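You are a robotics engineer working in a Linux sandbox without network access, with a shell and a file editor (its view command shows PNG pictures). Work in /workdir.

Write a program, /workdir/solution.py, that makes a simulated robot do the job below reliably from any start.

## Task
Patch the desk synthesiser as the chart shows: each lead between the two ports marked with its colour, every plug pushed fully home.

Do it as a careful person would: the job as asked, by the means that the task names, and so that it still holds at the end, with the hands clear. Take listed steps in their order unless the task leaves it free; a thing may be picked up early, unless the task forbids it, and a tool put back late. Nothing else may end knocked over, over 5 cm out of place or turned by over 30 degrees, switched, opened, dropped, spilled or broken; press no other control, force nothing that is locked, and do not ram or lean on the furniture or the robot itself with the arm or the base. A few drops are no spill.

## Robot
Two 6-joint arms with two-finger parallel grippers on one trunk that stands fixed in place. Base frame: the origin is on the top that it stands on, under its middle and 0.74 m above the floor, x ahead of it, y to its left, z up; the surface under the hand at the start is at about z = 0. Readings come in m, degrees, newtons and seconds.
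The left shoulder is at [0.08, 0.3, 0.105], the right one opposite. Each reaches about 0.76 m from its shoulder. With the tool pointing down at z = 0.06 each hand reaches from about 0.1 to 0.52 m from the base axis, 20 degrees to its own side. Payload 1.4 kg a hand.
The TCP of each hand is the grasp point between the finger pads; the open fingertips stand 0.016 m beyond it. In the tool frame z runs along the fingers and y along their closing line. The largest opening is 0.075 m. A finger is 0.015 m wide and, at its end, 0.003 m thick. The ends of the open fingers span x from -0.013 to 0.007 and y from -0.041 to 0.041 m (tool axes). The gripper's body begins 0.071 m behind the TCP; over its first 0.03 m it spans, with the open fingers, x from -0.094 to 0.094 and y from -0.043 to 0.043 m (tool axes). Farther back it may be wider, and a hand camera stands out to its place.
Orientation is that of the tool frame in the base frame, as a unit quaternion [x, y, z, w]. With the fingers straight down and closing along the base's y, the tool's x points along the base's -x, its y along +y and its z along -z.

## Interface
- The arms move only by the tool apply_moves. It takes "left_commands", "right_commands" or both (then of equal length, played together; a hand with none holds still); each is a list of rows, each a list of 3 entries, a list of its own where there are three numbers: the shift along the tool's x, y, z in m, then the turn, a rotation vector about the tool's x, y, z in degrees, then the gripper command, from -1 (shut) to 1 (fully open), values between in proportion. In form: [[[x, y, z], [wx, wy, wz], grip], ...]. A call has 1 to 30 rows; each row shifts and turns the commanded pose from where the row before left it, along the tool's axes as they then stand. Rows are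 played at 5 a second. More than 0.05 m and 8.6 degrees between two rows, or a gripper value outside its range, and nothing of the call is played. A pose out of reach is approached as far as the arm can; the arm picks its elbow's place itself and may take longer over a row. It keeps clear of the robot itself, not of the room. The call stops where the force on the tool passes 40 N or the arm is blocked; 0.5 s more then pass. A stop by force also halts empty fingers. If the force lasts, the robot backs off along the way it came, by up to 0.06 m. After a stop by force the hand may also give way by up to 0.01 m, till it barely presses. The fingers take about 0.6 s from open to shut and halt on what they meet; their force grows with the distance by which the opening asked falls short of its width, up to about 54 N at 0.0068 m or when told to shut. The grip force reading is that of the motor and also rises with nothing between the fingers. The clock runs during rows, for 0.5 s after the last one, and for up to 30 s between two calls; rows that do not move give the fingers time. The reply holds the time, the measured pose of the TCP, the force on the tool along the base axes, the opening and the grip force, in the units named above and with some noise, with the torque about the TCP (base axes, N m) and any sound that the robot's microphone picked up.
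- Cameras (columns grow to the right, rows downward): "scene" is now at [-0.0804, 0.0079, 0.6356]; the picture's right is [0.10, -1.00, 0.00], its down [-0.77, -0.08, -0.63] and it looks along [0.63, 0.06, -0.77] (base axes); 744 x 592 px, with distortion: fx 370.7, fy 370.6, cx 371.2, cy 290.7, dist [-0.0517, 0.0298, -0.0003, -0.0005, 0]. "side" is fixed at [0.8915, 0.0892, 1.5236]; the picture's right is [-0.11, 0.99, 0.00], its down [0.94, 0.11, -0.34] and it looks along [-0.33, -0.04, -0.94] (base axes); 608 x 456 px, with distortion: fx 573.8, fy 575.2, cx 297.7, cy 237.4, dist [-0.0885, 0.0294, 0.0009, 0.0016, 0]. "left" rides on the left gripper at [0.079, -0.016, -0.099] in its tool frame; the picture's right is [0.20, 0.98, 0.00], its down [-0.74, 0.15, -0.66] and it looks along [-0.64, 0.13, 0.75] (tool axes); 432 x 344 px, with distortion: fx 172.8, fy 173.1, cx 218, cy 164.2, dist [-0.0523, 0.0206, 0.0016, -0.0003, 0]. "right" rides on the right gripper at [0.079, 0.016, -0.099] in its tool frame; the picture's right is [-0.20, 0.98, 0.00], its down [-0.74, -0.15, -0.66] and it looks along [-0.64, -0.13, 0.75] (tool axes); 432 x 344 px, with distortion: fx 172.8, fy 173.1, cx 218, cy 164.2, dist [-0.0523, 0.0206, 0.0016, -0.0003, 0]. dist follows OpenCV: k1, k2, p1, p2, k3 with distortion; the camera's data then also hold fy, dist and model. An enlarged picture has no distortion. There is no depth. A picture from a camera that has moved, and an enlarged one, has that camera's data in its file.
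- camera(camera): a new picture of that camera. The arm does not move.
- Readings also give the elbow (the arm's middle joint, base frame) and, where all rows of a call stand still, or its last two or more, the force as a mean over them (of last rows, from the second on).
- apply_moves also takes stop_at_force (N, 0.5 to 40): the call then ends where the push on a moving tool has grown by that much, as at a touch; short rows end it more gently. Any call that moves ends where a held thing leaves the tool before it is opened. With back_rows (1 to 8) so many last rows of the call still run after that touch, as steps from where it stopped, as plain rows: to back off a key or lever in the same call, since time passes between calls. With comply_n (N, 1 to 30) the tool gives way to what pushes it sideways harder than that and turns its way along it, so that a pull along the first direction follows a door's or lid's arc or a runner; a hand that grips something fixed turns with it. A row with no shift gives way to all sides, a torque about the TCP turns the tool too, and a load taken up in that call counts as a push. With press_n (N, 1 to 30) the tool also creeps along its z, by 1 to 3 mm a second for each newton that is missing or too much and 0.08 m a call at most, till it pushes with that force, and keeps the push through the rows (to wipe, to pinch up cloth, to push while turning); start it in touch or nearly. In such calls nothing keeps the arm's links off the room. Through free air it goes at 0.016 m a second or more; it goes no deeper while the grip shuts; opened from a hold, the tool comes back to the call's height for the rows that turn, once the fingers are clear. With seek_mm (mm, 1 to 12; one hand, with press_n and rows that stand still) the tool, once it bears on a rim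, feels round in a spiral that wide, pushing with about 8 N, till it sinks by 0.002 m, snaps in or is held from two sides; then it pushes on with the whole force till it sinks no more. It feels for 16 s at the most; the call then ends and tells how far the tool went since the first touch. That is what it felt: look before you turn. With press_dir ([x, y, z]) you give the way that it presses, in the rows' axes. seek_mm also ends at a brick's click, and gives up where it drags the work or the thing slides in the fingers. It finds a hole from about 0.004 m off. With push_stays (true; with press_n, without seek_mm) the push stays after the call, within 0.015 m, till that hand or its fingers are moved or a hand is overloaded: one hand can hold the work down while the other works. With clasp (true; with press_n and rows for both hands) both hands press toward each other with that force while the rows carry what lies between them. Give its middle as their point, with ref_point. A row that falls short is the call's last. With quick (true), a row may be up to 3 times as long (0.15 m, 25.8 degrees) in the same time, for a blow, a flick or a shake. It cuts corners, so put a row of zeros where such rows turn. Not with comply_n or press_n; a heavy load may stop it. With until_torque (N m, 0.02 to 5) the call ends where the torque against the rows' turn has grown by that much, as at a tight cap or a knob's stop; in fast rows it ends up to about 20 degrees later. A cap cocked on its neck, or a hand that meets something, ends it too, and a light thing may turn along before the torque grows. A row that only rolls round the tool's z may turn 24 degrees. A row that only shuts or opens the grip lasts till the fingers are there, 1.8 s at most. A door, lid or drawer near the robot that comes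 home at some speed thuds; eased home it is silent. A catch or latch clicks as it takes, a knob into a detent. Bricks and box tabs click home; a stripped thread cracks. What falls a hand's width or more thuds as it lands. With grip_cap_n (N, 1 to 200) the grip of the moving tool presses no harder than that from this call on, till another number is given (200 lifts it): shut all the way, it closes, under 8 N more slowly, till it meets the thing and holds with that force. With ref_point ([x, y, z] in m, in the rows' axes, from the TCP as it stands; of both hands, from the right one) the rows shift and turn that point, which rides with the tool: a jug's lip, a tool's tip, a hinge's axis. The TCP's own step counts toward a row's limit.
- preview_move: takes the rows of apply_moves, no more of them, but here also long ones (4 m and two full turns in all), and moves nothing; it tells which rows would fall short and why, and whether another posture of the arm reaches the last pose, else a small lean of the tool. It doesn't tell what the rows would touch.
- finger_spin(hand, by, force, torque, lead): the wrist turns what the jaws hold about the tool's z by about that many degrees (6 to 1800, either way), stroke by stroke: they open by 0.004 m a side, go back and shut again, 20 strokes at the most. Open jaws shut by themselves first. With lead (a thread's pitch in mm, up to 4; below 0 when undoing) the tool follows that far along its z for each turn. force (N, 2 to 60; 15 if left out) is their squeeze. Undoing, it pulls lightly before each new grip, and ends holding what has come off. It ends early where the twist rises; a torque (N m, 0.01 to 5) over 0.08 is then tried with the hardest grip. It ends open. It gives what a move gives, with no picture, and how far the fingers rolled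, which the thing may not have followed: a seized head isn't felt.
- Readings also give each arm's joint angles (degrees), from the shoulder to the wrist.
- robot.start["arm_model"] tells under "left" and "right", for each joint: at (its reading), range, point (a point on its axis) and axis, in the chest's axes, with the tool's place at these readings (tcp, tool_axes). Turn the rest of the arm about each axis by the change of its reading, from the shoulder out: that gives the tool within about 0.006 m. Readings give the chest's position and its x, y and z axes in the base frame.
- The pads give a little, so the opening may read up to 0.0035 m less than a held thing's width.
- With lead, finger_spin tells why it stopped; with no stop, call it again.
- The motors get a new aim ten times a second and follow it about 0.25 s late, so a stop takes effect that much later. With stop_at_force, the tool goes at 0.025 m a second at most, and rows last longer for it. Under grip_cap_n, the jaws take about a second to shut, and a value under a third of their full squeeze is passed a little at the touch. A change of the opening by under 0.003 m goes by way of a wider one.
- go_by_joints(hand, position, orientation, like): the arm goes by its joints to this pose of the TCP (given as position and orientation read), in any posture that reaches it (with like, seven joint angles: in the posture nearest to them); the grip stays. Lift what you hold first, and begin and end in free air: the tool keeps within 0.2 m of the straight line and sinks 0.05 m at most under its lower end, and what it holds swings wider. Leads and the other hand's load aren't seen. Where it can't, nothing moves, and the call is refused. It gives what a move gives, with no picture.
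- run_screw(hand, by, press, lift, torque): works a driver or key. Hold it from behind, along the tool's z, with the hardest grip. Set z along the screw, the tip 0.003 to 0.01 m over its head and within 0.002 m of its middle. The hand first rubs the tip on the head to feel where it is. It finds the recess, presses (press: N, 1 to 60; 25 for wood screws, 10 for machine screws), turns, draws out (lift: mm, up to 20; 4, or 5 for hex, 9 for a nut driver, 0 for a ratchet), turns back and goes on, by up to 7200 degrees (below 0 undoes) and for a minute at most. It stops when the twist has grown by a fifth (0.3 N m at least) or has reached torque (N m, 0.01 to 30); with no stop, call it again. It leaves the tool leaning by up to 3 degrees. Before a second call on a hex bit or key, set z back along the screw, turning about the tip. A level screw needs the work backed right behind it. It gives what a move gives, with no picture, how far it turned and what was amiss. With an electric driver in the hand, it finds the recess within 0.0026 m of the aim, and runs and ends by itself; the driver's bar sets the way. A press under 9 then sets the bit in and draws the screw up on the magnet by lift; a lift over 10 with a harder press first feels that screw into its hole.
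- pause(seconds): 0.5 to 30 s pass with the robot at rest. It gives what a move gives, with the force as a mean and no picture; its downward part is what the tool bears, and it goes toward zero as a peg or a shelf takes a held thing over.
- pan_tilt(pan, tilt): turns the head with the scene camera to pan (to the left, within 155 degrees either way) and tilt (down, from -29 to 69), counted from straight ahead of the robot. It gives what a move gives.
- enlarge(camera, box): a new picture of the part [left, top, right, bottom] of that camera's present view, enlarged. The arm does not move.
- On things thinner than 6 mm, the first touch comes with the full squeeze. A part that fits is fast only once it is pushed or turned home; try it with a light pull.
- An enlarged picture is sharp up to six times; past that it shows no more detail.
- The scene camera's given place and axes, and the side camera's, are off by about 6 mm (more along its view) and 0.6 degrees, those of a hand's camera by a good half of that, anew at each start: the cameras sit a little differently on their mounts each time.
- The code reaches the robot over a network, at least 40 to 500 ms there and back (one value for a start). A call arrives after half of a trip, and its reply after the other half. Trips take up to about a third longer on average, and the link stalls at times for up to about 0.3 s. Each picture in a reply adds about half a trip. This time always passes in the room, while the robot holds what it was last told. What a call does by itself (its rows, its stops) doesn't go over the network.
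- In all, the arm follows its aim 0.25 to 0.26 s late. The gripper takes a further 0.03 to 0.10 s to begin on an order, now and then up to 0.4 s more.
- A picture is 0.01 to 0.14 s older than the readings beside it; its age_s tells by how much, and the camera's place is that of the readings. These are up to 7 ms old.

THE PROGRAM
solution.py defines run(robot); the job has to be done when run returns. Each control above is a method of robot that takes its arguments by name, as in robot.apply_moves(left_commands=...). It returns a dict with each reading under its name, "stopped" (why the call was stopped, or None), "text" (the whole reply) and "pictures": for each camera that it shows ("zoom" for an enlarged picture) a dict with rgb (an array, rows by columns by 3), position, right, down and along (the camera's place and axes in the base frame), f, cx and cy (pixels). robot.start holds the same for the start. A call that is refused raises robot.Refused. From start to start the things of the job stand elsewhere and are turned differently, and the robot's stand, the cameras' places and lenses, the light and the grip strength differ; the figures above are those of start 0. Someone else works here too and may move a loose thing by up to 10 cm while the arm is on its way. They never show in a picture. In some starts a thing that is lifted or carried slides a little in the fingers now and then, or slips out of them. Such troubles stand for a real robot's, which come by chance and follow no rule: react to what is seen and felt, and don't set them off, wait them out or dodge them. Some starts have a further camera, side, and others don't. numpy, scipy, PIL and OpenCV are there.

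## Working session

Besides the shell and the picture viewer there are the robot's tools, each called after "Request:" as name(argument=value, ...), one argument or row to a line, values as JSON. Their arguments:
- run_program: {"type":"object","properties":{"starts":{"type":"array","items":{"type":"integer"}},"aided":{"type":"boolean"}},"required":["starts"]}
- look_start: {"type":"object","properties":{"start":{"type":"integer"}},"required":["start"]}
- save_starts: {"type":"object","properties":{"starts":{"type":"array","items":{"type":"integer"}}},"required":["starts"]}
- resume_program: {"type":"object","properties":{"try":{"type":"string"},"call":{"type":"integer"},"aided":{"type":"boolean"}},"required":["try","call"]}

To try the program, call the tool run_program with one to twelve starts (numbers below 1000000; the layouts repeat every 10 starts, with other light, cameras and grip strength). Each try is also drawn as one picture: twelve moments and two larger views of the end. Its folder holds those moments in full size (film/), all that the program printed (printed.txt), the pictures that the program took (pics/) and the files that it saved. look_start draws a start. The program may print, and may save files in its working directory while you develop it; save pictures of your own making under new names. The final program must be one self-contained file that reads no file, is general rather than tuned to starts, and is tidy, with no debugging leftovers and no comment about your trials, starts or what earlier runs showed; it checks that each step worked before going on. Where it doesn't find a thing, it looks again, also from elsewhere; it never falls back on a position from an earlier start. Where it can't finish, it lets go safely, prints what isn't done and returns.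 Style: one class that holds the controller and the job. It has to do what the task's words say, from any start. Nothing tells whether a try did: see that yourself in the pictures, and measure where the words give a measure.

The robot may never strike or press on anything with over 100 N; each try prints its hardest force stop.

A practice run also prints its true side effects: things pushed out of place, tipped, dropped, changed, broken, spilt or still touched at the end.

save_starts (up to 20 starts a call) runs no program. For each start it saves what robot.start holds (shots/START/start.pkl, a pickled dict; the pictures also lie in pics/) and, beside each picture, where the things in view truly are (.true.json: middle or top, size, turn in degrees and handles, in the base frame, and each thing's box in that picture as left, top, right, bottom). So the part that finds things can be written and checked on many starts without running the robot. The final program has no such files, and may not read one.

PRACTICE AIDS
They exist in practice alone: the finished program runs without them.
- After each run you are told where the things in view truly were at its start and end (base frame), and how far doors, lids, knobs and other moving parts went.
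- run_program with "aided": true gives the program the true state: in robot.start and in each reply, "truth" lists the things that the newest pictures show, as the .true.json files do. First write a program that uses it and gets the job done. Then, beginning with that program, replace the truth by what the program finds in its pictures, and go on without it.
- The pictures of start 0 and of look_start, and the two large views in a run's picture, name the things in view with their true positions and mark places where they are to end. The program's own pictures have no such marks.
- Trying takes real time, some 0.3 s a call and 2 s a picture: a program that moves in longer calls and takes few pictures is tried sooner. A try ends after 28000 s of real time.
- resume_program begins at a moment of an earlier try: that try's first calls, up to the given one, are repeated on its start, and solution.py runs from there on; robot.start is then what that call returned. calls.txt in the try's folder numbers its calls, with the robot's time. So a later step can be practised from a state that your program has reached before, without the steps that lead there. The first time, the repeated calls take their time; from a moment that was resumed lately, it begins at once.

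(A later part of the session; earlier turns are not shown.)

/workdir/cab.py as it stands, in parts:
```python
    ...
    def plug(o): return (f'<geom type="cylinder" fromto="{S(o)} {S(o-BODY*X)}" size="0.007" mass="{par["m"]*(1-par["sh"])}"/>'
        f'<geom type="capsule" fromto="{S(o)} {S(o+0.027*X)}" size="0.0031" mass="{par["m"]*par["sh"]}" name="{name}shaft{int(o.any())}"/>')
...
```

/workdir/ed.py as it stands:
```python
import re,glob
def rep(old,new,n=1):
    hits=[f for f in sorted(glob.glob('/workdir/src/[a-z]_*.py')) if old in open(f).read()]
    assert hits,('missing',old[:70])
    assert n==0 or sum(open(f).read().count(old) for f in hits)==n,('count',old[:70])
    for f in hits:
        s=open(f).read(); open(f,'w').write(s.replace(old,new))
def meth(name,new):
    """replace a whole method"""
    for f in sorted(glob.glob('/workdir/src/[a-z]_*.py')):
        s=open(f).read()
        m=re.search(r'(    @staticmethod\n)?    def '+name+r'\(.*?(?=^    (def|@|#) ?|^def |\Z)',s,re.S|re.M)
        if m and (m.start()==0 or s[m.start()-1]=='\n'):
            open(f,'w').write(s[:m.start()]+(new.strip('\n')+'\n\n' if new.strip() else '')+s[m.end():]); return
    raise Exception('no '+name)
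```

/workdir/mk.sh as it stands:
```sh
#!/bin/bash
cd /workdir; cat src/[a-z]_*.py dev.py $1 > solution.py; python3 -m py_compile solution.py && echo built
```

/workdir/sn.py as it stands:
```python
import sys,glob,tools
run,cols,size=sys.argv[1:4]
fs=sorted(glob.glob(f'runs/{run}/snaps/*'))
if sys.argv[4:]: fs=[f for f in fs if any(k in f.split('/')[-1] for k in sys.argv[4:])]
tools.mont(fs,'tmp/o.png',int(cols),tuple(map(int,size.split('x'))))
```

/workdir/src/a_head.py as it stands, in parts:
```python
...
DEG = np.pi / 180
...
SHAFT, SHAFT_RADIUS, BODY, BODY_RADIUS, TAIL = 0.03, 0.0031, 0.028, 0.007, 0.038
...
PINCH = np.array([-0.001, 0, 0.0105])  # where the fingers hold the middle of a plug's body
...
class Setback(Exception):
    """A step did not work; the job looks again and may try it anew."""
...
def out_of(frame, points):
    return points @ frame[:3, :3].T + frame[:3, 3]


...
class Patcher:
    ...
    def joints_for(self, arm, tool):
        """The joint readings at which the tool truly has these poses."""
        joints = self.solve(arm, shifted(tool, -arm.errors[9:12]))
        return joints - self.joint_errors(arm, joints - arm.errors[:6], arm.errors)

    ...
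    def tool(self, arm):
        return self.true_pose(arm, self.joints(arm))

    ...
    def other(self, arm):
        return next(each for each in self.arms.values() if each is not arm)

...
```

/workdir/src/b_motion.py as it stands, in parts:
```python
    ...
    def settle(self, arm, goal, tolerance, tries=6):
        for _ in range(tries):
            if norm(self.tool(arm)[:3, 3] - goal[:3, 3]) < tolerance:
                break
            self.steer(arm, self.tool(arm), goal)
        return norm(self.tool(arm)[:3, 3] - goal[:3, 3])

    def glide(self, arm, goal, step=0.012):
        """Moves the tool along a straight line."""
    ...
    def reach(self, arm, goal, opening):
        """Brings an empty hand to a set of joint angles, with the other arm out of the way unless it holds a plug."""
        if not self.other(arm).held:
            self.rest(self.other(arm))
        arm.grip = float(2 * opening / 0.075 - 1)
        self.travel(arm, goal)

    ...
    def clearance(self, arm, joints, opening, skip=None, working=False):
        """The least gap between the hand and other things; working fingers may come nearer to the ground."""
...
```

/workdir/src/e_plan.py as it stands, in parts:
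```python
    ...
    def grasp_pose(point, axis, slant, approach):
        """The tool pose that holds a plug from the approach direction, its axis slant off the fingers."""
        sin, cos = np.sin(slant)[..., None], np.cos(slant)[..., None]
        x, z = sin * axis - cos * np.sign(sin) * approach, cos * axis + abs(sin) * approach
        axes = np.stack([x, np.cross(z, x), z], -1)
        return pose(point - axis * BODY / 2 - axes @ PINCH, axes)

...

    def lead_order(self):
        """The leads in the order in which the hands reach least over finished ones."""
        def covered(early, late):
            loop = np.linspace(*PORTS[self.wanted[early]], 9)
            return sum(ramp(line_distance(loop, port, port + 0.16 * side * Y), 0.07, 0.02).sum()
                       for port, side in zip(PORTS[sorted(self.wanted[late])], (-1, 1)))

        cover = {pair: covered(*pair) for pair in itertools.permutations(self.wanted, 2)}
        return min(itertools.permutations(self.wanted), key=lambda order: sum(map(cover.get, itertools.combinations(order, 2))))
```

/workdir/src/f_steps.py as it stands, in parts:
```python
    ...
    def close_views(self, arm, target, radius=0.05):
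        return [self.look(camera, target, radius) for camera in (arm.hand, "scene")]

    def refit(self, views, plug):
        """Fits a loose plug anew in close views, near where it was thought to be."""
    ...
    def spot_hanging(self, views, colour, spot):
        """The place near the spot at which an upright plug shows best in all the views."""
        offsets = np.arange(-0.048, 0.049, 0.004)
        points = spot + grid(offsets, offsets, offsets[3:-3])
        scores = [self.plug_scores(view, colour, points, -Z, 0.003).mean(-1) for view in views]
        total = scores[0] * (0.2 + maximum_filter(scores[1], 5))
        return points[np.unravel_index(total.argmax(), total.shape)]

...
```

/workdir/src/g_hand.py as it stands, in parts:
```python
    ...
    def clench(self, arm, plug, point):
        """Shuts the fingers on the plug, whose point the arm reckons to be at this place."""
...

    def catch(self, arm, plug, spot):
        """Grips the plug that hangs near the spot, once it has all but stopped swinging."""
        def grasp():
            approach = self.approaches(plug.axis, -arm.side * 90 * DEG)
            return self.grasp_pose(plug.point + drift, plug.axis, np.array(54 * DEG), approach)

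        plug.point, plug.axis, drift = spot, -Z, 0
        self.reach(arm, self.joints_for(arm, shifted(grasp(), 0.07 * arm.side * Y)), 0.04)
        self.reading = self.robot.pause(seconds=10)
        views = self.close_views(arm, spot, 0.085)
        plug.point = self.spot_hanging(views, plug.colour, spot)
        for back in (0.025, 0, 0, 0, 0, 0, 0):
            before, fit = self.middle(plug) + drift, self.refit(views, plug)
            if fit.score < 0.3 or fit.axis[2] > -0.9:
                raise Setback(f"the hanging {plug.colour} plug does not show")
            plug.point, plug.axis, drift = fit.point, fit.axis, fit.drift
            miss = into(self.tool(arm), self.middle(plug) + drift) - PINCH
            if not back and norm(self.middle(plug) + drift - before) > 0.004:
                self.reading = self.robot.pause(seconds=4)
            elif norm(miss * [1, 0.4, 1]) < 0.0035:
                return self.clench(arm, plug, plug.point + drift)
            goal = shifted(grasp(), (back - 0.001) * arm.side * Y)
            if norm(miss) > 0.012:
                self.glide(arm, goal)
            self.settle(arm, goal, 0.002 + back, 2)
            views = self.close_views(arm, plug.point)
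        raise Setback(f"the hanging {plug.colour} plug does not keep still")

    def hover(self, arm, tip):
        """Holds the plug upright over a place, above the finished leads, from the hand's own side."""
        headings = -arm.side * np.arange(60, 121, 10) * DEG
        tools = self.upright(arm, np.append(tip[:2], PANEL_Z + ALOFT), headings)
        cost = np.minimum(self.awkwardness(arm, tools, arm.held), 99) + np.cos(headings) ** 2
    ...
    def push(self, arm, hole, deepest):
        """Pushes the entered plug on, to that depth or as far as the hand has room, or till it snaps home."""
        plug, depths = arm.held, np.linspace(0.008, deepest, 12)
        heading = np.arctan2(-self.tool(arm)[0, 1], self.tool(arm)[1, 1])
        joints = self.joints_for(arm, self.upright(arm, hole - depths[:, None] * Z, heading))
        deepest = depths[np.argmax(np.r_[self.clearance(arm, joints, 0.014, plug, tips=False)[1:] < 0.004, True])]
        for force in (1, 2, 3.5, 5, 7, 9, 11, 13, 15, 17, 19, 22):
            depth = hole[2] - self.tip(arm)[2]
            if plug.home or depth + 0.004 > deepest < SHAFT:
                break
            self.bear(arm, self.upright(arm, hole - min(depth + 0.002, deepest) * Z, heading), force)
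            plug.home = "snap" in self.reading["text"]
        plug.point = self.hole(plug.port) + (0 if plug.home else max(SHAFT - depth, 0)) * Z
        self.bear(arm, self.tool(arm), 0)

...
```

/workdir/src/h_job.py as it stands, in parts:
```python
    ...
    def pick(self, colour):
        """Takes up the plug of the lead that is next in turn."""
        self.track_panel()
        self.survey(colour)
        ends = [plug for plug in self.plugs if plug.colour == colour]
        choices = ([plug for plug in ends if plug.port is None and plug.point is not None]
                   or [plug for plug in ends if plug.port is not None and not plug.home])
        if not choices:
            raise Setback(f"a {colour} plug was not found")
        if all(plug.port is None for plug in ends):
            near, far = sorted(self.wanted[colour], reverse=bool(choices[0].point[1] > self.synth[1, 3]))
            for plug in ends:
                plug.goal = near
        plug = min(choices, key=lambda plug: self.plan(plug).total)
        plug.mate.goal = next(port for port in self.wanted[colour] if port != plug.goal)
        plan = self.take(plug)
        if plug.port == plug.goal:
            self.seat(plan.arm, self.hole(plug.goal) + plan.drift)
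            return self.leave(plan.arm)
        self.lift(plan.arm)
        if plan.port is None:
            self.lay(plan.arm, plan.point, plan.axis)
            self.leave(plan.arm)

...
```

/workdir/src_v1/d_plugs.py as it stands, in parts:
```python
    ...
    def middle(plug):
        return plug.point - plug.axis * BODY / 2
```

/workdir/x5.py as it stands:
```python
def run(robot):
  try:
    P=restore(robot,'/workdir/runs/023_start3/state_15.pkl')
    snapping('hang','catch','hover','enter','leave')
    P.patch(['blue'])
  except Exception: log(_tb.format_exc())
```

View /workdir/start0/pics/000_side.png

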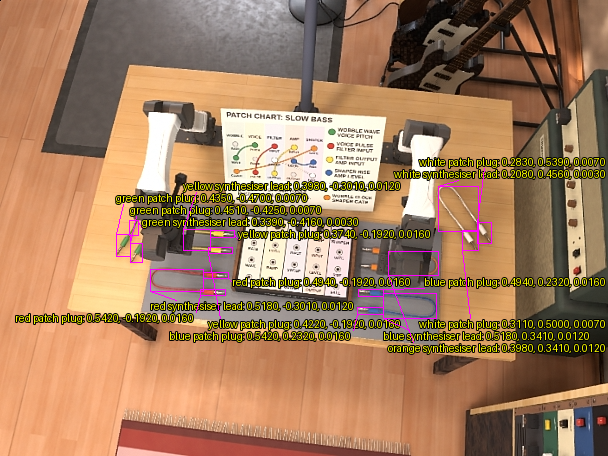

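View /workdir/start0/pics/000_scene.png

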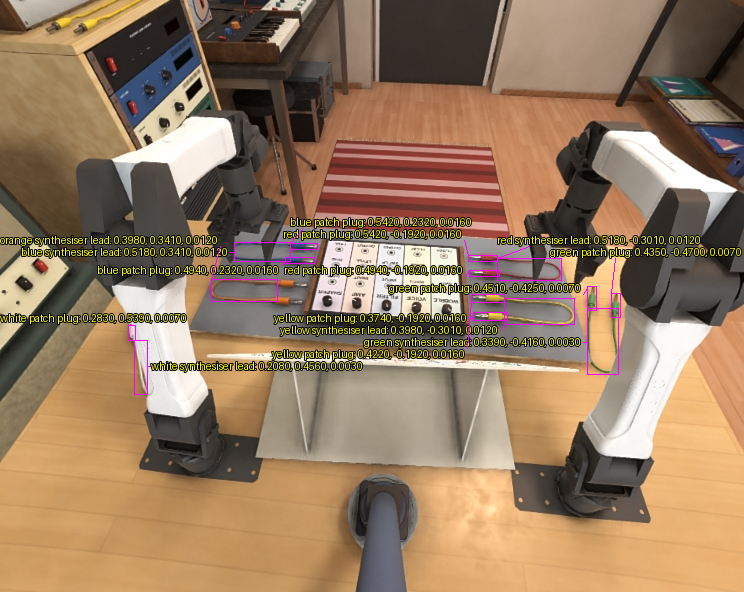

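```bash
cd /workdir && cat runs/024_start3/log.txt | cut -c1-220 | head -70; ls runs/024_start3/snaps runs/024_start3/pics | head -60; cat pv.py film.py show.py off.py | head -150
```

```text
[#0 t197 r17] SAVED 0
[#0 t197 r17] advance blue
[#1 t197 r18] hang left [0.39 0.04 0.25]
        travel 3 left [ 11.  -0.  46.  34.   0. -82.] span 0.000 open 0.0127
        travel 6 left [-41.  -0.  46.  34.   0. -82.] span 0.000 open 0.0127
      fit [7] c [ 0.3981 -0.0396  0.5563] ax [ 0.02 -1.   -0.03] tilt 88 dr [-0. -0.  0.] sc 0.62 0.73 [([0.39, -0.039, 0.554], 88)]
      held [-0.9 -0.1 11.9] slant 50.1 skew 0.4  q [-40.   0.  47.  35.   0. -83.]
[#8 t224 r61] catch right blue@[0.5443 0.2255 0.016 ] ax [ 0. -1.  0.] port None [0.39 0.04 0.25]
        travel 9 right [ 25.  18.  46.  86.  47. -51.] span 0.000 open 0.0399
      hanging [0.422 0.024 0.234] [ 32. -16. -16.] [([0.408, 0.023, 0.238], 2)]
      refit [11, 12] c [0.4174 0.0232 0.2334] ax [ 0.02 -0.02 -1.  ] tilt 2 dr [5.7 3.  6.3] sc 0.65 0.76 [([0.408, 0.023, 0.238], 2)]
      refit [14, 15] c [0.4161 0.0207 0.2359] ax [ 0.02 -0.03 -1.  ] tilt 2 dr [1.8 3.8 2.5] sc 0.72 0.73 [([0.412, 0.023, 0.238], 2)]
        steer 18 [-0.9  3.4 -2. ] moved [-0.4  3.2 -0.6] lag [ 0.6  0.2  0.3 -0.3 -0.5  0.4] F [2.2, 0.3, 1.6]
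      refit [19, 20] c [0.417  0.03   0.2381] ax [ 0.04 -0.06 -1.  ] tilt 4 dr [2.  0.3 2.7] sc 0.41 0.58 [([0.417, 0.035, 0.239], 4)]
        steer 22 [0.5 6.  1.5] moved [0.3 6.4 1.9] lag [ 0.5  0.8 -0.8  0.5 -0.5  0.3] F [-4.9, -3.1, -4.4]
      refit [23, 24] c [0.4212 0.0417 0.249 ] ax [ 0.07  0.14 -0.99] tilt 9 dr [-4.1  0.2 -5. ] sc 0.34 0.59 [([0.416, 0.043, 0.241], 4)]
        steer 26 [-2.3  8.3  0.8] moved [-2.5 12.3 -6.6] lag [-0.3 -0.7  0.4 -0.3  0.7  0.3] F [5.0, 3.5, 3.6]
        steer 27 [ 0.1 -4.   7.4] moved [ 0.4 -3.2  5.9] lag [-0.3 -1.2  0.9 -0.6  0.4  0.3] F [4.0, 3.3, 3.4]
      refit [28, 29] c [0.4172 0.0341 0.2381] ax [ 0.03 -0.   -1.  ] tilt 2 dr [ 2.3 -3.6  2.4] sc 0.68 0.69 [([0.416, 0.037, 0.24], 2)]
        steer 32 [-2.1  2.6 -1.8] moved [-1.4  3.4 -2.8] lag [ 0.5 -0.2  0.3  0.1 -0.3  0.1] F [7.7, 3.0, 5.4]
      refit [33, 34] c [0.4168 0.0346 0.2405] ax [-0.05 -0.13 -0.99] tilt 8 dr [ 1.5 -0.9  1.6] sc 0.37 0.46 [([0.417, 0.04, 0.24], 3)]
        steer 36 [0.2 4.3 5.8] moved [-5.8 -0.3 -3.3] lag [ 0.5  1.4 -3.6  1.9 -0.4  0.1] F [1.6, 0.2, 1.4]
        steer 37 [6.  4.6 9.1] moved [-0.3  0.5 -2.4] lag [ 0.6  3.4 -8.4  4.6 -0.7 -0. ] F [5.9, 2.5, 3.4]
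      refit [38, 39] c [0.4184 0.0547 0.2435] ax [ 0.03  0.01 -1.  ] tilt 2 dr [ 0.  -2.2  0.2] sc 0.69 0.69 [([0.417, 0.059, 0.242], 3)]
        steer 42 [-5.7  2.5  7. ] moved [-5.2  2.8  4.8] lag [ 0.6 -1.2  0.1 -0.2  0.1  0.6] F [0.7, 0.3, -1.3]
        steer 43 [-0.5 -0.3  2.2] moved [-0.9 -0.   4.8] lag [ 0.6 -1.   0.2 -0.1 -0.1  0.4] F [3.6, 2.9, 1.3]
[#45 t291 r176] SETBACK the hanging blue plug does not keep still
        travel 47 right [  0. -12.  82.  70.   0.   0.] span 0.000 open 0.0399
[#47 t298 r187] SAVED 47
[#47 t298 r187] advance blue
[#48 t298 r188] hang left [0.39 0.04 0.25]
        travel 51 left [-40.   0.  45.  34.  -1. -82.] span 0.000 open 0.0129
      fit [52] c [ 0.4002 -0.0386  0.5604] ax [-0.   -1.   -0.01] tilt 89 dr [ 0.  0. -0.] sc 0.63 0.76 [([0.392, -0.039, 0.559], 89)]
      held [-1.1  0.  12.1] slant 50.9 skew 0.1  q [-40.   0.  47.  33.  -0. -83.]
[#53 t315 r213] catch right blue@[0.4185 0.0547 0.2395] ax [ 0.03  0.01 -1.  ] port None [0.39 0.04 0.25]
        travel 54 right [ 25.  18.  46.  86.  47. -51.] span 0.000 open 0.0399
      hanging [0.422 0.016 0.242] [ 32. -24.  -8.] [([0.424, 0.013, 0.243], 6)]
      refit [56, 57] c [0.4239 0.0166 0.2479] ax [ 0.04  0.08 -1.  ] tilt 5 dr [-0.9  1.  -0.7] sc 0.29 0.58 [([0.424, 0.013, 0.243], 6)]
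      refit [59, 60] c [0.4251 0.0185 0.2378] ax [ 0.07 -0.05 -1.  ] tilt 5 dr [ 5.1 -4.3  6.3] sc 0.71 0.66 [([0.412, 0.026, 0.242], 2)]
        steer 63 [-1.1  1.4 -3.7] moved [ 0.1  1.4 -9.2] lag [ 0.5 -0.2 -0.2  0.1 -0.5 -0.1] F [5.4, 1.6, 2.9]
        steer 64 [-1.1 -0.   5.5] moved [-0.7 -0.2  3.4] lag [ 0.5 -0.1 -0.9  0.5 -0.6 -0.2] F [-2.3, -0.7, -3.1]
      refit [65, 66] c [0.4255 0.027  0.2418] ax [ 0.06 -0.01 -1.  ] tilt 3 dr [ 1.6 -2.9  2. ] sc 0.71 0.68 [([0.419, 0.034, 0.244], 3)]
        steer 68 [-3.3  9.3  0.9] moved [-2.1  9.8  0.4] lag [ 0.3 -1.2  1.4 -1.   0.1  0.4] F [8.3, 3.1, 6.4]
      refit [69, 70] c [0.4201 0.031  0.2446] ax [ 0.04 -0.04 -1.  ] tilt 3 dr [-0.1  6.   1. ] sc 0.72 0.71 [([0.418, 0.034, 0.244], 4)]
        steer 73 [-1.1  1.4 -2.8] moved [ 0.7  0.3 -1.7] lag [ 0.5 -0.5  1.5 -0.8 -0.3  0.6] F [-3.8, -2.3, -1.8]
        steer 74 [-1.9  1.1 -1.1] moved [-1.   1.3 -2.8] lag [ 0.6 -1.1  2.3 -1.3 -0.5  0.6] F [3.6, 0.4, 2.7]
      refit [75, 76] c [0.4175 0.0472 0.2454] ax [ 0.04 -0.03 -1.  ] tilt 3 dr [ 0.2 -1.4  0.3] sc 0.53 0.69 [([0.415, 0.05, 0.245], 3)]
        steer 78 [-3.   8.4  2.1] moved [-3.3  9.5 -2.7] lag [ 0.5 -1.1  1.2 -0.8 -0.4  0.3] F [8.5, 2.8, 5.0]
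        steer 79 [ 0.3 -1.   4.8] moved [-0.1 -0.9  2.9] lag [ 0.4 -1.   0.7 -0.6 -0.2  0. ] F [5.3, 3.0, 4.3]
      refit [80, 81] c [0.4163 0.0579 0.2485] ax [ 0.04 -0.03 -1.  ] tilt 3 dr [0.2 3.7 1.5] sc 0.74 0.69 [([0.413, 0.061, 0.249], 3)]
        steer 84 [-4.   1.7 -5.1] moved [-2.8  2.5 -7.7] lag [ 0.6  0.3 -0.5  0.5 -0.6  0.4] F [2.5, 1.6, 2.3]
        steer 85 [-1.2 -0.9  2.5] moved [-2.  -0.6  4.7] lag [ 0.5  0.1  0.2  0.1 -0.5  0.3] F [-3.6, -3.7, -2.5]
      refit [86, 87] c [0.4152 0.0713 0.2538] ax [ 0.01 -0.04 -1.  ] tilt 2 dr [-1.2  4.3 -0.5] sc 0.68 0.67 [([0.414, 0.074, 0.252], 3)]
        steer 90 [-22.  -11.7  24.1] moved [-23.5 -12.1  10.7] lag [ 0.4  0.5 -2.4  1.1 -0.3  0.5] F [2.8, 2.3, 0.2]
        steer 91 [ 1.5  0.4 13.3] moved [-2.5 -1.8 10.3] lag [ 0.3  1.  -3.1  1.4 -0.2  0.4] F [2.9, 1.4, 0.0]
[#93 t386 r324] SETBACK the hanging blue plug does not keep still
Traceback (most recent call last):
  File "solution.py", line 1451, in patch
    self.advance(colour)
    ~~~~~~~~~~~~^^^^^^^^
  File "solution.py", line 1485, in g
    r=f(self,*a,**k)
  File "solution.py", line 1485, in g
    r=f(self,*a,**k)
  File "solution.py", line 1431, in advance
    self.share(holding[0])
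    ~~~~~~~~~~^^^^^^^^^^^^
  File "solution.py", line 1389, in share
    self.catch(self.other(arm), arm.held.mate, spot)
    ~~~~~~~~~~^^^^^^^^^^^^^^^^^^^^^^^^^^^^^^^^^^^^^^
runs/024_start3/pics:
114_zoom.json
114_zoom.png
115_zoom.json
115_zoom.png
123_zoom.json
123_zoom.png
124_zoom.json
124_zoom.png
128_zoom.json
128_zoom.png
129_zoom.json
129_zoom.png
131_zoom.json
131_zoom.png
132_zoom.json
132_zoom.png
136_zoom.json
136_zoom.png
137_zoom.json
137_zoom.png
141_zoom.json
141_zoom.png
142_zoom.json
142_zoom.png
146_zoom.json
146_zoom.png
147_zoom.json
147_zoom.png
152_zoom.json
152_zoom.png
153_zoom.json
153_zoom.png
157_zoom.json
157_zoom.png
158_zoom.json
158_zoom.png
164_zoom.json
164_zoom.png
165_zoom.json
165_zoom.png
166_zoom.json
166_zoom.png
168_zoom.json
168_zoom.png
173_zoom.json
173_zoom.png
174_zoom.json
174_zoom.png
178_zoom.json
178_zoom.png
179_zoom.json
179_zoom.png
181_zoom.json
181_zoom.png
182_zoom.json
182_zoom.png
188_zoom.json
188_zoom.png
189_zoom.json
"""pv.py run cols size kind idx... : montage of the program's zoom pictures; kind mid = wide middle scene views"""
import sys,glob,json,tools
run,cols,size,kind=sys.argv[1:5]
fs=[(f[:-5]+'.png',json.load(open(f))) for f in sorted(glob.glob(f'runs/{run}/pics/*zoom.json'),key=lambda f:int(f.split('/')[-1].split('_')[0]))]
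if kind=='mid': fs=[f for f,j in fs if j['position'][0]<0 and j['f']<1300 and abs(j['cx']-372)<150]
elif kind=='hand': fs=[f for f,j in fs if j['position'][0]>0]
else: fs=[f for f,j in fs]
print(len(fs),[f.split('/')[-1][:4] for f in fs] if len(fs)<40 else '')
if sys.argv[5:]: fs=[fs[int(i)] for i in sys.argv[5:]]
tools.mont(fs,'tmp/o.png',int(cols),tuple(map(int,size.split('x'))))
import cv2,glob,tools,sys
fs=sorted(glob.glob(f'/workdir/runs/{sys.argv[1]}/film/*.png'))
ims=[]
for f in fs:
    i=cv2.imread(f)[50:260,130:520].copy(); cv2.putText(i,f.split('/')[-1],(3,14),0,.5,(0,255,255)); ims.append(i)
tools.mont(ims,'tmp/o.png',4)
from off import *
import sys
ims=[]
for f in sys.argv[2:]:
    P,kind,vs,args,truth=load(f)
    for fit in args[-1]:
        for v in vs:
            im=draw(P,v,[fit],size=260); cv2.putText(im,f.split('/')[-1][:4],(2,255),0,.5,(0,255,255)); ims.append(im)
tools.mont(ims,'tmp/o.png',int(sys.argv[1]))
"""offline helpers"""
import numpy as np, cv2, pickle, glob, json, time, os, tools
np.set_printoptions(precision=4,suppress=True,linewidth=170)
exec(''.join(open(f).read() for f in sorted(glob.glob('/workdir/src/[a-z]_*.py'))))
class Fake:
    def __init__(s,st): s.start=pickle.load(open(f'/workdir/shots/{st}/start.pkl','rb'))
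def mkview(P,cam,p,frame=None,hands=()):
    return SimpleNamespace(camera=cam,frame=P.camera_pose(p) if frame is None else frame,rgb=p['rgb'].astype('f4')/255,f=p['f'],centre=np.array([p['cx'],p['cy']]),layers={},hands=list(hands))
def draw(P,v,fits,size=300,half=0.05,at=None):
    c=project(v,fits[0].point if at is None else at); r=half*v.f/max(into(v.frame,fits[0].point if at is None else at)[2],.03); k=size/2/r
    M=np.array([[k,0,size/2-k*c[0]],[0,k,size/2-k*c[1]]])
    im=cv2.warpAffine((v.rgb[...,::-1]*255).astype('u1'),M,(size,size),flags=2)
    for f in fits:
        pl,_,_=P.outline(f.point,f.axis,v.frame[:3,3])
        for u,h in zip(project(v,pl),P.hidden(v,pl)):
            cv2.circle(im,tuple(np.clip((M@[*u,1]*16),-1e6,1e6).astype(int)),16,(255,255,0) if h else (255,0,255),-1,16,4)
    if fits and hasattr(fits[0],'body'): cv2.putText(im,'%.2f %.2f'%(fits[0].body,fits[0].shaft),(2,14),0,.5,(0,255,255))
    return im
_pics={}
def picture(run,v):
    if run not in _pics:
        _pics[run]=[(f[:-5]+'.png',json.load(open(f))) for f in sorted(glob.glob(run+'/pics/*zoom.json'))]
    c=[f for f,j in _pics[run] if abs(j['f']-v.f)<.06 and abs(j['cx']-v.centre[0])<.06 and abs(j['cy']-v.centre[1])<.06]
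    if len(c)>1 and hasattr(v,'sig'): c=[f for f in c if abs(int(cv2.imread(f).astype(int).sum())-v.sig)<50] or c
    return cv2.imread(c[-1])[...,::-1].astype('f4')/255
def load(f):
    kind,vs,args,truth,state=pickle.load(open(f,'rb')); P=Patcher.__new__(Patcher); P.__dict__.update(state)
    for v in vs: v.rgb=picture(f.split('/fits/')[0],v); v.layers={}
    return P,kind,vs,args,truth
def state(f):
    P=Patcher.__new__(Patcher); P.__dict__.update(pickle.load(open(f,'rb'))); return P
def put(P,arm,q,opening=None):
    T=P.chain(arm,q)[0]; arm.command=T; P.reading=dict(P.reading)
    P.reading[arm.hand+'_position']=T[:3,3]; P.reading[arm.hand+'_orientation']=Rotation.from_matrix(T[:3,:3]).as_quat()
    if opening is not None: P.reading[arm.hand+'_gripper_width']=opening
```

```bash
cd /workdir && cat cab.py c3.py c5.py
```

```text
"""my own rough model of a lead, fitted to what the practice runs measured"""
from off import *
import mujoco
def quat(R): q=Rotation.from_matrix(R).as_quat(); return np.r_[q[3],q[:3]]
def S(v): return ' '.join('%.6g'%x for x in np.ravel(v))
def ushape(n,w=0.048,L=0.32):
    leg=(L-np.pi*w/2)/2; out=[]
    for s in np.linspace(0,L,n+1):
        if s<leg: out.append([-s,0,0])
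        elif s<L-leg: a=(s-leg)/(w/2); out.append([-leg-w/2*np.sin(a),w/2-w/2*np.cos(a),0])
        else: out.append([-(L-s),w,0])
    return np.array(out)-[TAIL,0,0]
def lead_xml(name,p,ax,side,par):
    """plug a at shoulder p, axis ax (level); plug b lies to its left (side=1) or right"""
    n=par['n']; pts=ushape(n)*[1,side,1]; R=np.stack([ax,np.cross(Z,ax),Z],1); k=par['EI']/(0.32/n)
    def plug(o): return (f'<geom type="cylinder" fromto="{S(o)} {S(o-BODY*X)}" size="0.007" mass="{par["m"]*(1-par["sh"])}"/>'
        f'<geom type="capsule" fromto="{S(o)} {S(o+0.027*X)}" size="0.0031" mass="{par["m"]*par["sh"]}" name="{name}shaft{int(o.any())}"/>')
    s=f'<body name="{name}0" pos="{S(p)}" quat="{S(quat(R))}"><freejoint/>{plug(np.zeros(3))}'
    prev=np.zeros(3)
    def joint(d):
        d=unit(d)
        if par['tw']==1: return f'<joint type="ball" stiffness="{k}" damping="{k*par["tau"]}" armature="1e-6"/>'
        return ''.join(f'<joint type="hinge" axis="{S(a)}" stiffness="{k*f}" damping="{k*f*par["tau"]}" armature="1e-6"/>' for a,f in ((Z,1),(np.cross(Z,d),1),(d,par['tw'])))
    for i in range(n):
        s+=f'<body name="{name}s{i}" pos="{S(pts[i]-prev)}">{joint(pts[i+1]-pts[i])}<geom type="capsule" fromto="0 0 0 {S(pts[i+1]-pts[i])}" size="0.0025" mass="{par["mc"]/n}"/>'
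        prev=pts[i]
    s+=f'<body name="{name}e" pos="{S(pts[n]-prev)}">{joint(X)}{plug(TAIL*X)}<body name="{name}1" pos="{TAIL} 0 0"/></body>'+'</body>'*(n+1)
    return s
PAR=dict(n=20,EI=2.1e-4,m=0.015,mc=0.003,sh=0.05,mu=0.12,tau=0.05,tw=0.6)
class World:
    def __init__(s,P,leads,par=PAR,hands=True):
        s.P=P; s.par=par; s.names=list(leads)
        sy=P.synth; q=S(quat(sy[:3,:3]))
        x=f'<mujoco><option timestep="0.002" integrator="implicitfast" cone="elliptic" impratio="{par.get("imp",5)}"/><default><geom friction="{par["mu"]} 0.005 0.0001" solref="0.006 1"/></default><asset>'+''.join(f'<mesh name="f{y}" vertex="{S([[a,y*(.007+t*w),z] for a,z,t in ((.007,.016,.003),(-.007,.016,.003),(.006,-.06,.02),(-.092,-.06,.02)) for w in (0,1)])}"/>' for y in (-1,1))+'</asset><worldbody>'
        x+=f'<body pos="{S(sy[:3,3])}" quat="{q}"><geom type="box" pos="-0.25 0 -0.075" size="0.415 0.62 0.02"/><geom type="box" pos="-0.008 0 -0.056" size="0.172 0.405 0.01"/>'
        x+='<geom name="panel" type="box" pos="-0.024 0 -0.023" size="0.104 0.15 0.023" contype="2" conaffinity="2"/>'
        x+=''.join(f'<geom type="box" pos="-0.024 {y} -0.021" size="0.108 0.006 0.025"/>' for y in (-.156,.156))
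        x+=''.join(f'<geom type="cylinder" pos="{S(k+.008*Z)}" size="0.01 0.008"/>' for k in KNOBS)+'</body>'
        x+=f'<geom type="box" pos="{S(out_of(P.chart,np.array([-.152,0,-.01])))}" quat="{S(quat(P.chart[:3,:3]))}" size="0.152 0.21 0.01"/>'
        for h,arm in P.arms.items():
            x+=f'<body name="{h}" mocap="true" pos="0 {arm.side} 1">'
            if hands:
                x+=f'<geom type="sphere" pos="0.085 {-.017*arm.side} -0.106" size="0.015"/><geom type="capsule" fromto="-0.02 0 -0.108 0.085 {-.017*arm.side} -0.106" size="0.005"/>'
                x+='<geom type="capsule" fromto="-0.044 0 -0.11 -0.044 0 -0.18" size="0.03"/><geom type="box" pos="-0.044 0 -0.08" size="0.046 0.042 0.012"/>'
                for y in (-1,1):
                    x+=f'<geom type="mesh" mesh="f{y}" contype="4" conaffinity="0"/>'
            x+='</body>'
        for name,(p,ax,side) in leads.items():
            x+=lead_xml(name,np.array(p,float),np.array(ax,float),side,par).replace('<geom ','<geom contype="3" conaffinity="3" ').replace('conaffinity="3" type="capsule" fromto="0 0 0 -','conaffinity="7" type="capsule" fromto="0 0 0 -').replace('conaffinity="3" type="capsule" fromto="0 0 0 0.01','conaffinity="7" type="capsule" fromto="0 0 0 0.01')
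            x+=''.join(f'<body name="m{name}{e}" mocap="true"/>' for e in (0,1))
        x+='</worldbody><equality>'+''.join(f'<weld name="w{n}{e}" body1="m{n}{e}" body2="{n}{e}" relpose="0 0 0 1 0 0 0" active="false" solref="0.005 1" solimp="0.99 0.999 0.001" torquescale="0.1"/>' for n in leads for e in (0,1))+'</equality></mujoco>'
        s.m=mujoco.MjModel.from_xml_string(x); s.d=mujoco.MjData(s.m); s.wait(0.3); s.held={}; s.tools={}
    def wait(s,t): mujoco.mj_step(s.m,s.d,max(1,int(t/0.002)))
    def frame(s,n): b=s.d.body(n); return pose(b.xpos.copy(),b.xmat.reshape(3,3).copy())
    def mocap(s,n,T): i=s.m.body(n).mocapid[0]; s.d.mocap_pos[i]=T[:3,3]; s.d.mocap_quat[i]=quat(T[:3,:3])
    def fix(s,n,on=True):
        s.mocap('m'+n,s.frame(n)); s.d.eq_active[s.m.equality('w'+n).id]=on
        g=s.m.geom(n[:-1]+'shaft'+n[-1]); g.contype[:]=g.conaffinity[:]=1 if on else 3
    def grab(s,h,T,n): s.fix(n); s.held[h]=(n,np.linalg.inv(T)@s.frame(n)); s.place(h,T)
    def place(s,h,T):
        s.tools[h]=T; s.mocap(h,T)
        if h in s.held: s.mocap('m'+s.held[h][0],T@s.held[h][1])
    def move(s,h,G,t=None):
        T=s.tools[h]; rv=Rotation.from_matrix(T[:3,:3].T@G[:3,:3]).as_rotvec()
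        if t is None: t=max(norm((G-T)[:3,3])/0.1,norm(rv)/0.5,0.05)
        k=max(int(t/0.01),1); u=np.linspace(0,1,k+1)[1:,None]
        for F in pose(T[:3,3]+u*(G-T)[:3,3],T[:3,:3]@Rotation.from_rotvec(u*rv).as_matrix()): s.place(h,F); s.wait(0.01)
    def line(s,n): return np.array([s.d.body(f'{n}s{i}').xpos for i in range(s.par['n'])]+[s.d.body(n+'e').xpos])
    def truth(s,n): F=s.frame(n); return F[:3,3]-0.004*F[:3,0],np.degrees(np.arccos(-F[2,0])),np.degrees(np.arctan2(F[1,0],F[0,0]))
    def draw(s,k=700,label='',yr=(0.5,-0.5)):
        col=dict(r=(0,0,230),y=(0,200,220),b=(230,60,0),o=(0,130,255),g=(0,170,0),w=(255,255,255))
        W=int((yr[0]-yr[1])*k); H1=int(0.42*k); H2=int(0.26*k); im=np.full((H1+H2,W,3),150,'u1')
        for pr in (lambda p:((yr[0]-p[1])*k,(0.68-p[0])*k),lambda p:((yr[0]-p[1])*k,H1+H2-4-p[2]*k)):
            def ln(a,b,c,w): cv2.line(im,tuple((np.array(pr(a))*16).astype(int)),tuple((np.array(pr(b))*16).astype(int)),c,max(1,int(w*k)),16,4)
            c=out_of(s.P.synth,np.array([[x,y,z] for z in (0,-.046) for x,y in ((-.128,-.16),(-.128,.16),(.08,.16),(.08,-.16),(-.128,-.16))]))
            for a,b in zip(c,c[1:]): ln(a,b,(40,40,40),0)
            for p in out_of(s.P.synth,PORTS): ln(p,p,(0,0,0),.006)
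            for h,T in s.tools.items():
                q=out_of(T,np.array([[0,0,.016],[0,0,-.07],[-.09,0,-.07],[-.01,0,.012],[-.044,0,-.07],[-.044,0,-.166],[-.044,0,-.108],[.085,0,-.106]]))
                for i in (0,1,2,4,6): ln(q[i],q[i+1],(70,70,70),.003)
            for n in s.names:
                L=s.line(n)
                for a,b in zip(L,L[1:]): ln(a,b,col[n[0]],.004)
                for e in '01':
                    F=s.frame(n+e); ln(F[:3,3],out_of(F,SHAFT*X),(220,220,200),.005); ln(out_of(F,-.005*X),out_of(F,-.024*X),col[n[0]],.013)
        cv2.putText(im,label,(2,14),0,.45,(0,0,0)); return im
def sheet(ims,cols):
    ims=[cv2.copyMakeBorder(i,0,2,0,2,0) for i in ims]; ims+=[ims[0]*0]*(-len(ims)%cols)
    cv2.imwrite('tmp/o.png',np.vstack([np.hstack(ims[i:i+cols]) for i in range(0,len(ims),cols)]))
from cab import *
P=state('runs/018_start3/state_19.pkl'); arm=P.arms['right']
P.synth=pose([0.452,0.02,0.055])
for a in P.arms.values(): a.errors[:]=0
LE={'r':([0.494,-0.188,0.016],Y,-1),'y':([0.374,-0.188,0.016],Y,-1),'b':([0.494,0.228,0.016],-Y,1),'o':([0.374,0.228,0.016],-Y,1)}
def up(p,head,sl): return P.grasp_pose(np.array(p),-Z,np.array(sl*DEG),turn(Z,head*DEG)@X)
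def pick(W,h,n,sl):
    F=W.frame(n); T=P.grasp_pose(F[:3,3],F[:3,0],np.array(sl*DEG),P.approaches(F[:3,0],0.)); W.grab(h,T,n); W.move(h,shifted(T,.05*Z)); return T
if __name__=='__main__':
  ims=[]
  for n,port in (('r0',2),('r1',2),('y0',0),('y1',0),('r0',5),('r1',5),('y0',4),('y1',4),('r0',0),('r1',0),('y0',8),('y1',8)):
    W=World(P,{n[0]:LE[n[0]]}); pick(W,'right',n,53)
    W.move('right',up(P.hole(port)+.06*Z,-90,53)); W.move('right',up(P.hole(port),-90,53)); W.held={}; W.wait(1)
    W.move('right',shifted(W.tools['right'],.2*Z+.1*Y)); W.wait(3)
    ims.append(W.draw(600,n+' %d'%port,yr=(0.2,-0.42)))
  sheet(ims,4)
from c3 import *
ims=[]
for n,A in (('b0','left'),('b1','left'),('r1','right')):
  for yaw in (-30,0,30):
    s=HANDS[A]; W=World(P,{n[0]:LE[n[0]]}); T=pick(W,A,n,51); m=n[0]+str(1-int(n[1]))
    spot=np.array([.39,.04*s,.25]); F=turn(Z,(yaw*s-s*90)*DEG)@turn(X,s*100*DEG)
    if F[0,2]>0: F=turn(Z,(yaw*s-s*90)*DEG)@turn(X,-s*100*DEG)
    G=P.grasp_pose(spot+DROP*Z+TRAIL*F[:,0],F[:,0],np.array(51*DEG),-F[:,2])
    W.move(A,shifted(G,[0.1,0.3*s,0])); W.move(A,G)
    for i in range(150): W.wait(.05); W.d.qvel[:]*=.8
    M=W.frame(m); L=W.line(n[0]); L=L[np.argsort(L[:,2])]; mid=M[:3,3]-.014*M[:3,0]
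    dev=[[round(1000*(np.interp(mid[2]+h,L[:,2],L[:,k])-mid[k])*(1,s)[k]) for k in (0,1)] for h in (.1,.125,.15)]
    print(n,yaw,((M[:3,3]-spot)*[1,s,1]*1000).round(),M[:3,0].round(2),dev)
```

```bash
cd /workdir && cat > p1.py <<'EOF'
from ed import *
rep("self.clearance(arm, joints, 0.014, plug, tips=False)","self.clearance(arm, joints, 0.014, plug, working=True)")
meth('catch','''
    def catch(self, arm, plug, spot):
        """Grips the plug that hangs near the spot; the hand lies flatter if it pushes the cable away."""
        def grasp(back):
            point = self.middle(plug) + drift - BODY / 2 * Z + back * arm.side * Y
            return self.grasp_pose(point, -Z, np.array(slant), -arm.side * Y)

        plug.point, plug.axis, drift, slant = spot, -Z, 0, 52 * DEG
        self.reach(arm, self.joints_for(arm, grasp(0.07)), 0.04)
        self.reading = self.robot.pause(seconds=7)
        views = self.close_views(arm, spot, 0.085)
        plug.point = self.spot_hanging(views, plug.colour, spot)
        for step in range(9):
            fit = self.refit(views, plug)
            if fit.score > 0.3 and fit.axis[2] < -0.9:
                plug.point, plug.axis, drift = fit.point, fit.axis, fit.drift
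                across, ahead, up = (self.middle(plug) + drift - out_of(self.tool(arm), PINCH)) * [1, -arm.side, 1]
                if abs(across) < 0.008 and abs(ahead) < 0.0028 and abs(up) < 0.004:
                    return self.clench(arm, plug, plug.point + drift)
                if step > 1 and ahead > 0.004:
                    slant = min(slant + min(ahead / 0.13, 5 * DEG), 64 * DEG)
                goal = grasp(-0.001 if step else 0.025)
                if step < 2 or ahead > 0.004:
                    self.glide(arm, goal, 0.006)
                self.settle(arm, goal, 0.002, min(step, 2))
            elif step:
                raise Setback(f"the hanging {plug.colour} plug does not show")
            if step > 1:
                self.reading = self.robot.pause(seconds=3)
            views = self.close_views(arm, plug.point)
        raise Setback(f"the hanging {plug.colour} plug does not keep still")
''')
rep("        plug = min(choices, key=lambda plug: self.plan(plug).total)\n","        plug = min(choices, key=self.effort)\n")
rep("    def lead_order(self):",'''    def effort(self, plug):
        """The cost of starting with this plug; a hanging cable's bend should point away from the second hand."""
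        plan, mate = self.plan(plug), plug.mate
        if mate.port is None and mate.point is not None and plan.port is not None:
            return plan.total + 3 * (np.cross(plug.axis, mate.point - plug.point)[2] * plan.arm.side > 0)
        return plan.total

    def lead_order(self):''')
rep("self.catch(self.other(arm), arm.held.mate, spot)","self.catch(self.other(arm), arm.held.mate, spot + 0.02 * X)")
EOF
python3 p1.py; sed -i "s/v.rgb\[...,::-1\]\*255)/(v.rgb[...,::-1]*255).astype('u1'))/" dev.py; ./mk.sh x5.py
```

```text
built
```

Request:
resume_program(
  try="023_start3",
  call=89,
  aided=true,
)

```text
start 3: the program ran to its end; ended at 381 s after 133 calls; force stops 0; side effects: dm lead blue a is still touched; dm lead blue b is still touched; dm lead blue is still touched; picture: runs/025_start3/film.png
truly, at the start (base frame, m): green synthesiser lead middle [0.221, -0.539, 0.003]; green patch plug middle [0.299, -0.46, 0.007], turned 100.0 degrees; green patch plug middle [0.325, -0.5, 0.007], turned -32.0 degrees; red synthesiser lead middle [0.518, -0.301, 0.012]; red patch plug middle [0.494, -0.192, 0.016], turned 155.0 degrees; red patch plug middle [0.542, -0.192, 0.016], turned 25.0 degrees; yellow synthesiser lead middle [0.398, -0.301, 0.012]; yellow patch plug middle [0.374, -0.192, 0.016], turned 148.0 degrees; yellow patch plug middle [0.422, -0.192, 0.016], turned 32.0 degrees; blue synthesiser lead middle [0.518, 0.341, 0.012]; blue patch plug middle [0.542, 0.232, 0.016], turned -24.0 degrees; blue patch plug middle [0.494, 0.232, 0.016], turned -149.0 degrees; white synthesiser lead middle [0.095, 0.46, 0.003]; white patch plug middle [0.194, 0.514, 0.007], turned 82.0 degrees; white patch plug middle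 [0.207, 0.467, 0.007], turned -50.0 degrees; orange synthesiser lead middle [0.398, 0.341, 0.012]
truly, at the end (base frame, m): green synthesiser lead middle [0.221, -0.539, 0.003]; green patch plug middle [0.299, -0.46, 0.007], turned 100.0 degrees; green patch plug middle [0.325, -0.5, 0.007], turned -32.0 degrees; red synthesiser lead middle [0.518, -0.301, 0.012]; red patch plug middle [0.494, -0.192, 0.016], turned 154.0 degrees; red patch plug middle [0.542, -0.192, 0.016], turned 25.0 degrees; yellow synthesiser lead middle [0.398, -0.301, 0.012]; yellow patch plug middle [0.374, -0.192, 0.016], turned 148.0 degrees; yellow patch plug middle [0.422, -0.192, 0.016], turned 31.0 degrees; blue synthesiser lead middle [0.45, 0.104, 0.174]; blue patch plug middle [0.451, 0.031, 0.22], turned -61.0 degrees; blue patch plug middle [0.448, 0.135, 0.116], turned -71.0 degrees; white synthesiser lead middle [0.095, 0.46, 0.003]; white patch plug middle [0.194, 0.514, 0.007], turned 82.0 degrees; white patch plug middle [0.207, 0.467, 0.007], turned -50.0 degrees; orange synthesiser lead middle [0.398, 0.341, 0.012]
```

```bash
cd /workdir; grep -v steer runs/025_start3/log.txt | cut -c1-190 | head -70; python3 sn.py 025_start3 4 372x296
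```

```text
[#0 t197 r0] SAVED 0
[#0 t197 r0] advance blue
[#1 t197 r1] hang left [0.39 0.04 0.25]
        travel 3 left [ 11.  -0.  46.  34.   0. -82.] span 0.000 open 0.0126
        travel 6 left [-41.  -0.  46.  34.   0. -82.] span 0.000 open 0.0126
      fit [7] c [ 0.3993 -0.039   0.556 ] ax [ 0.02 -1.   -0.03] tilt 88 dr [-0. -0.  0.] sc 0.62 0.72 [([0.391, -0.039, 0.554], 88)]
      held [-1.  -0.1 11.9] slant 50.3 skew 0.3  q [-40.   0.  47.  35.   1. -83.]
[#8 t224 r45] catch right blue@[0.5443 0.2255 0.016 ] ax [ 0. -1.  0.] port None [0.41 0.04 0.25]
        travel 9 right [ 25.  25.  34.  93.  46. -53.] span 0.000 open 0.0399
      hanging [0.426 0.024 0.23 ] [ 16. -16. -20.] [([0.415, 0.018, 0.237], 1)]
      refit [11, 12] c [0.4223 0.0146 0.2338] ax [ 0.03 -0.02 -1.  ] tilt 2 dr [ 3.  -0.2  3.1] sc 0.72 0.73 [([0.415, 0.018, 0.237], 1)]
      refit [14, 15] c [0.4198 0.0139 0.2367] ax [ 0.02 -0.02 -1.  ] tilt 2 dr [1.1 0.6 0.7] sc 0.70 0.74 [([0.418, 0.017, 0.237], 2)]
      refit [18, 19] c [0.4208 0.021  0.2352] ax [ 0.03 -0.04 -1.  ] tilt 3 dr [2.3 2.7 2.9] sc 0.61 0.62 [([0.419, 0.027, 0.237], 3)]
      refit [24, 25] c [0.4205 0.0272 0.2357] ax [ 0.03 -0.02 -1.  ] tilt 2 dr [2.6 1.2 3.2] sc 0.70 0.67 [([0.419, 0.03, 0.238], 2)]
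      refit [29, 30] c [0.419  0.0246 0.237 ] ax [ 0.02 -0.03 -1.  ] tilt 2 dr [1.6 5.  2.3] sc 0.68 0.57 [([0.417, 0.034, 0.239], 2)]
      refit [33, 34] c [0.4183 0.0327 0.2367] ax [-0.01 -0.32 -0.95] tilt 19 dr [ 2.8 -1.5  3.2] sc 0.66 0.55 [([0.417, 0.037, 0.239], 2)]
      fingers 35 (0,) 0.0124 51.7
      fit [37] c [0.4196 0.0299 0.2402] ax [-0.05 -0.31 -0.95] tilt 18 dr [-0.3 -0.   0. ] sc 0.36 0.69 [([0.416, 0.037, 0.239], 2)]
      held [-1.5  1.  11.3] slant 73.6 skew 2.7  q [ 31.  29.  35.  80.  45. -43.]
[#37 t265 r123] SAVED 37
[#37 t265 r123] advance blue
[#37 t265 r123] line_up
[#37 t265 r123] hover left [0.4177 0.1294 0.2079]
      TEXT 38 ['left hand out of reach, approached as far as the arm can: row 9 (row 9: the arm would meet the other arm; short by 0.009 m and 1.0 degrees)']
[#39 t270 r134] SETBACK the left arm fell short: out of reach
[#40 t270 r135] SAVED 40
[#40 t270 r135] advance blue
[#40 t270 r135] line_up
[#40 t270 r135] hover left [0.4163 0.1286 0.2017]
      TEXT 41 ['the right forearm leant on something, up to 10 N']
        travel 42 left [-15.  -1.  71.  67. -34.  34.] span 0.086 open 0.0127
[#43 t282 r163] hover left [0.4542 0.1332 0.055 ]
        travel 45 left [-12.   7.  62.  69. -35.  37.] span 0.092 open 0.0127
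[#46 t294 r188] hover right [0.4569 0.0223 0.045 ]
        travel 47 right [ 23.  22.  61.  44.  61. -35.] span 0.108 open 0.0126
[#48 t298 r198] insert left
      fit [49] c [0.4583 0.1327 0.2353] ax [-0.03  0.03 -1.  ] tilt 2 dr [0. 0. 0.] sc 0.59 0.73 [([0.453, 0.136, 0.236], 3)]
      held [-1.7  0.1 13.5] slant 52.7 skew -0.1  q [-12.   8.  62.  69. -35.  37.]
[#49 t298 r200] enter left 13
        travel 51 left [ -9.  15.  52.  83. -47.  56.] span 0.104 open 0.0127
      reg 54 26 [-0.1 -1.2  1.1]
      fit [54, 55] c [0.4574 0.1211 0.1237] ax [ 0.04 -0.04 -1.  ] tilt 3 dr [-0.  -0.1  0.1] sc 0.43 0.76 [([0.454, 0.124, 0.124], 3)]
      held [-1.2 -0.3 12.2] slant 53.1 skew 0.3 ('miss', array([  4.5, -13.7,  34.8])) q [ -9.  11.  85.  51. -50.  56.]
      reg 58 20 [-0.1 -2.1  2.3]
      fit [58, 59] c [0.4528 0.1271 0.1041] ax [ 0.   -0.04 -1.  ] tilt 2 dr [0.  0.1 0.1] sc 0.37 0.72 [([0.449, 0.13, 0.104], 2)]
      held [-0.7 -0.1 12.1] slant 53.3 skew -0.2 ('miss', array([-1.3, -7.4, 15.1])) q [ -9.  12.  89.  49. -49.  56.]
      reg 70 8 [-0.2 -2.3  2.3]
      fit [70, 71] c [0.4516 0.1246 0.0909] ax [ 0.02 -0.07 -1.  ] tilt 4 dr [ 0.  -0.1  0.1] sc 0.42 0.75 [([0.449, 0.127, 0.091], 4)]
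      held [-1.2 -0.2 11.8] slant 53.0 skew 0.1 ('miss', array([ -2.1, -10.9,   2. ])) q [ -8.  12.  92.  44. -51.  56.]
      reg 74 24 [-0.6 -1.8  0.6]
      fit [74, 75] c [0.4533 0.1336 0.1118] ax [-0.01 -0.01 -1.  ] tilt 1 dr [ 0.2 -0.   0.1] sc 0.49 0.70 [([0.45, 0.136, 0.112], 0)]
      held [-1.2  0.2 12. ] slant 53.0 skew -0.5 ('miss', array([-1.2,  0. , 22.8])) q [ -8.  12.  86.  53. -48.  57.]
      reg 78 19 [ 0.1 -1.5  0.8]
      fit [78, 79] c [0.4551 0.1264 0.1014] ax [ 0.01 -0.02 -1.  ] tilt 1 dr [-0.1  0.1 -0.1] sc 0.32 0.73 [([0.452, 0.129, 0.102], 1)]
      held [-1.1  0.1 12.2] slant 53.5 skew -0.5 ('miss', array([ 1.3, -7.5, 12.4])) q [ -9.  11.  89.  48. -48.  56.]
      reg 90 10 [ 0.1 -2.4  2.2]
      fit [90, 91] c [0.4508 0.1236 0.0883] ax [ 0.   -0.06 -1.  ] tilt 4 dr [0.2 0.2 0.2] sc 0.36 0.73 [([0.448, 0.126, 0.089], 3)]
      held [-0.5  0.3 12.2] slant 53.2 skew -0.8 ('miss', array([ -3.3, -11.8,  -0.6])) q [ -9.  12.  93.  44. -51.  56.]
      reg 94 22 [0.3 0.4 0.4]
      fit [94, 95] c [0.4552 0.1334 0.1087] ax [ 0.01 -0.01 -1.  ] tilt 1 dr [0.2 0.  0.3] sc 0.63 0.75 [([0.452, 0.136, 0.109], 1)]
      held [-1.1  0.2 12. ] slant 52.8 skew -0.6 ('miss', array([ 1.2, -0.2, 19.7])) q [ -9.  11.  87.  51. -47.  56.]
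      reg 98 18 [ 0.2 -1.   0.9]
      fit [98, 99] c [0.4532 0.1289 0.1025] ax [ 0.01 -0.01 -1.  ] tilt 1 dr [ 0.   0.  -0.1] sc 0.57 0.74 [([0.45, 0.132, 0.103], 1)]
      held [-1.1  0.2 12.1] slant 53.3 skew -0.5 ('miss', array([-0.6, -4.8, 13.5])) q [ -9.  11.  90.  48. -48.  56.]
      reg 110 10 [ 0.3 -2.3  2.4]
      fit [110, 111] c [0.4534 0.1256 0.0902] ax [ 0.02 -0.05 -1.  ] tilt 3 dr [ 0.2 -0.   0.2] sc 0.40 0.71 [([0.45, 0.128, 0.09], 3)]
      held [-1.2  0.1 12. ] slant 53.0 skew -0.5 ('miss', array([-0.3, -9.4,  1.3])) q [ -8.  12.  93.  44. -50.  56.]
      reg 114 21 [0.3 0.5 0.4]
      fit [114, 115] c [0.4536 0.1328 0.1082] ax [-0.   -0.01 -1.  ] tilt 0 dr [0.  0.1 0. ] sc 0.57 0.75 [([0.45, 0.135, 0.109], 0)]
      held [-0.8  0.2 12.2] slant 53.1 skew -0.6 ('miss', array([-0.6, -0.7, 19.2])) q [ -9.  11.  87.  51. -48.  56.]
```

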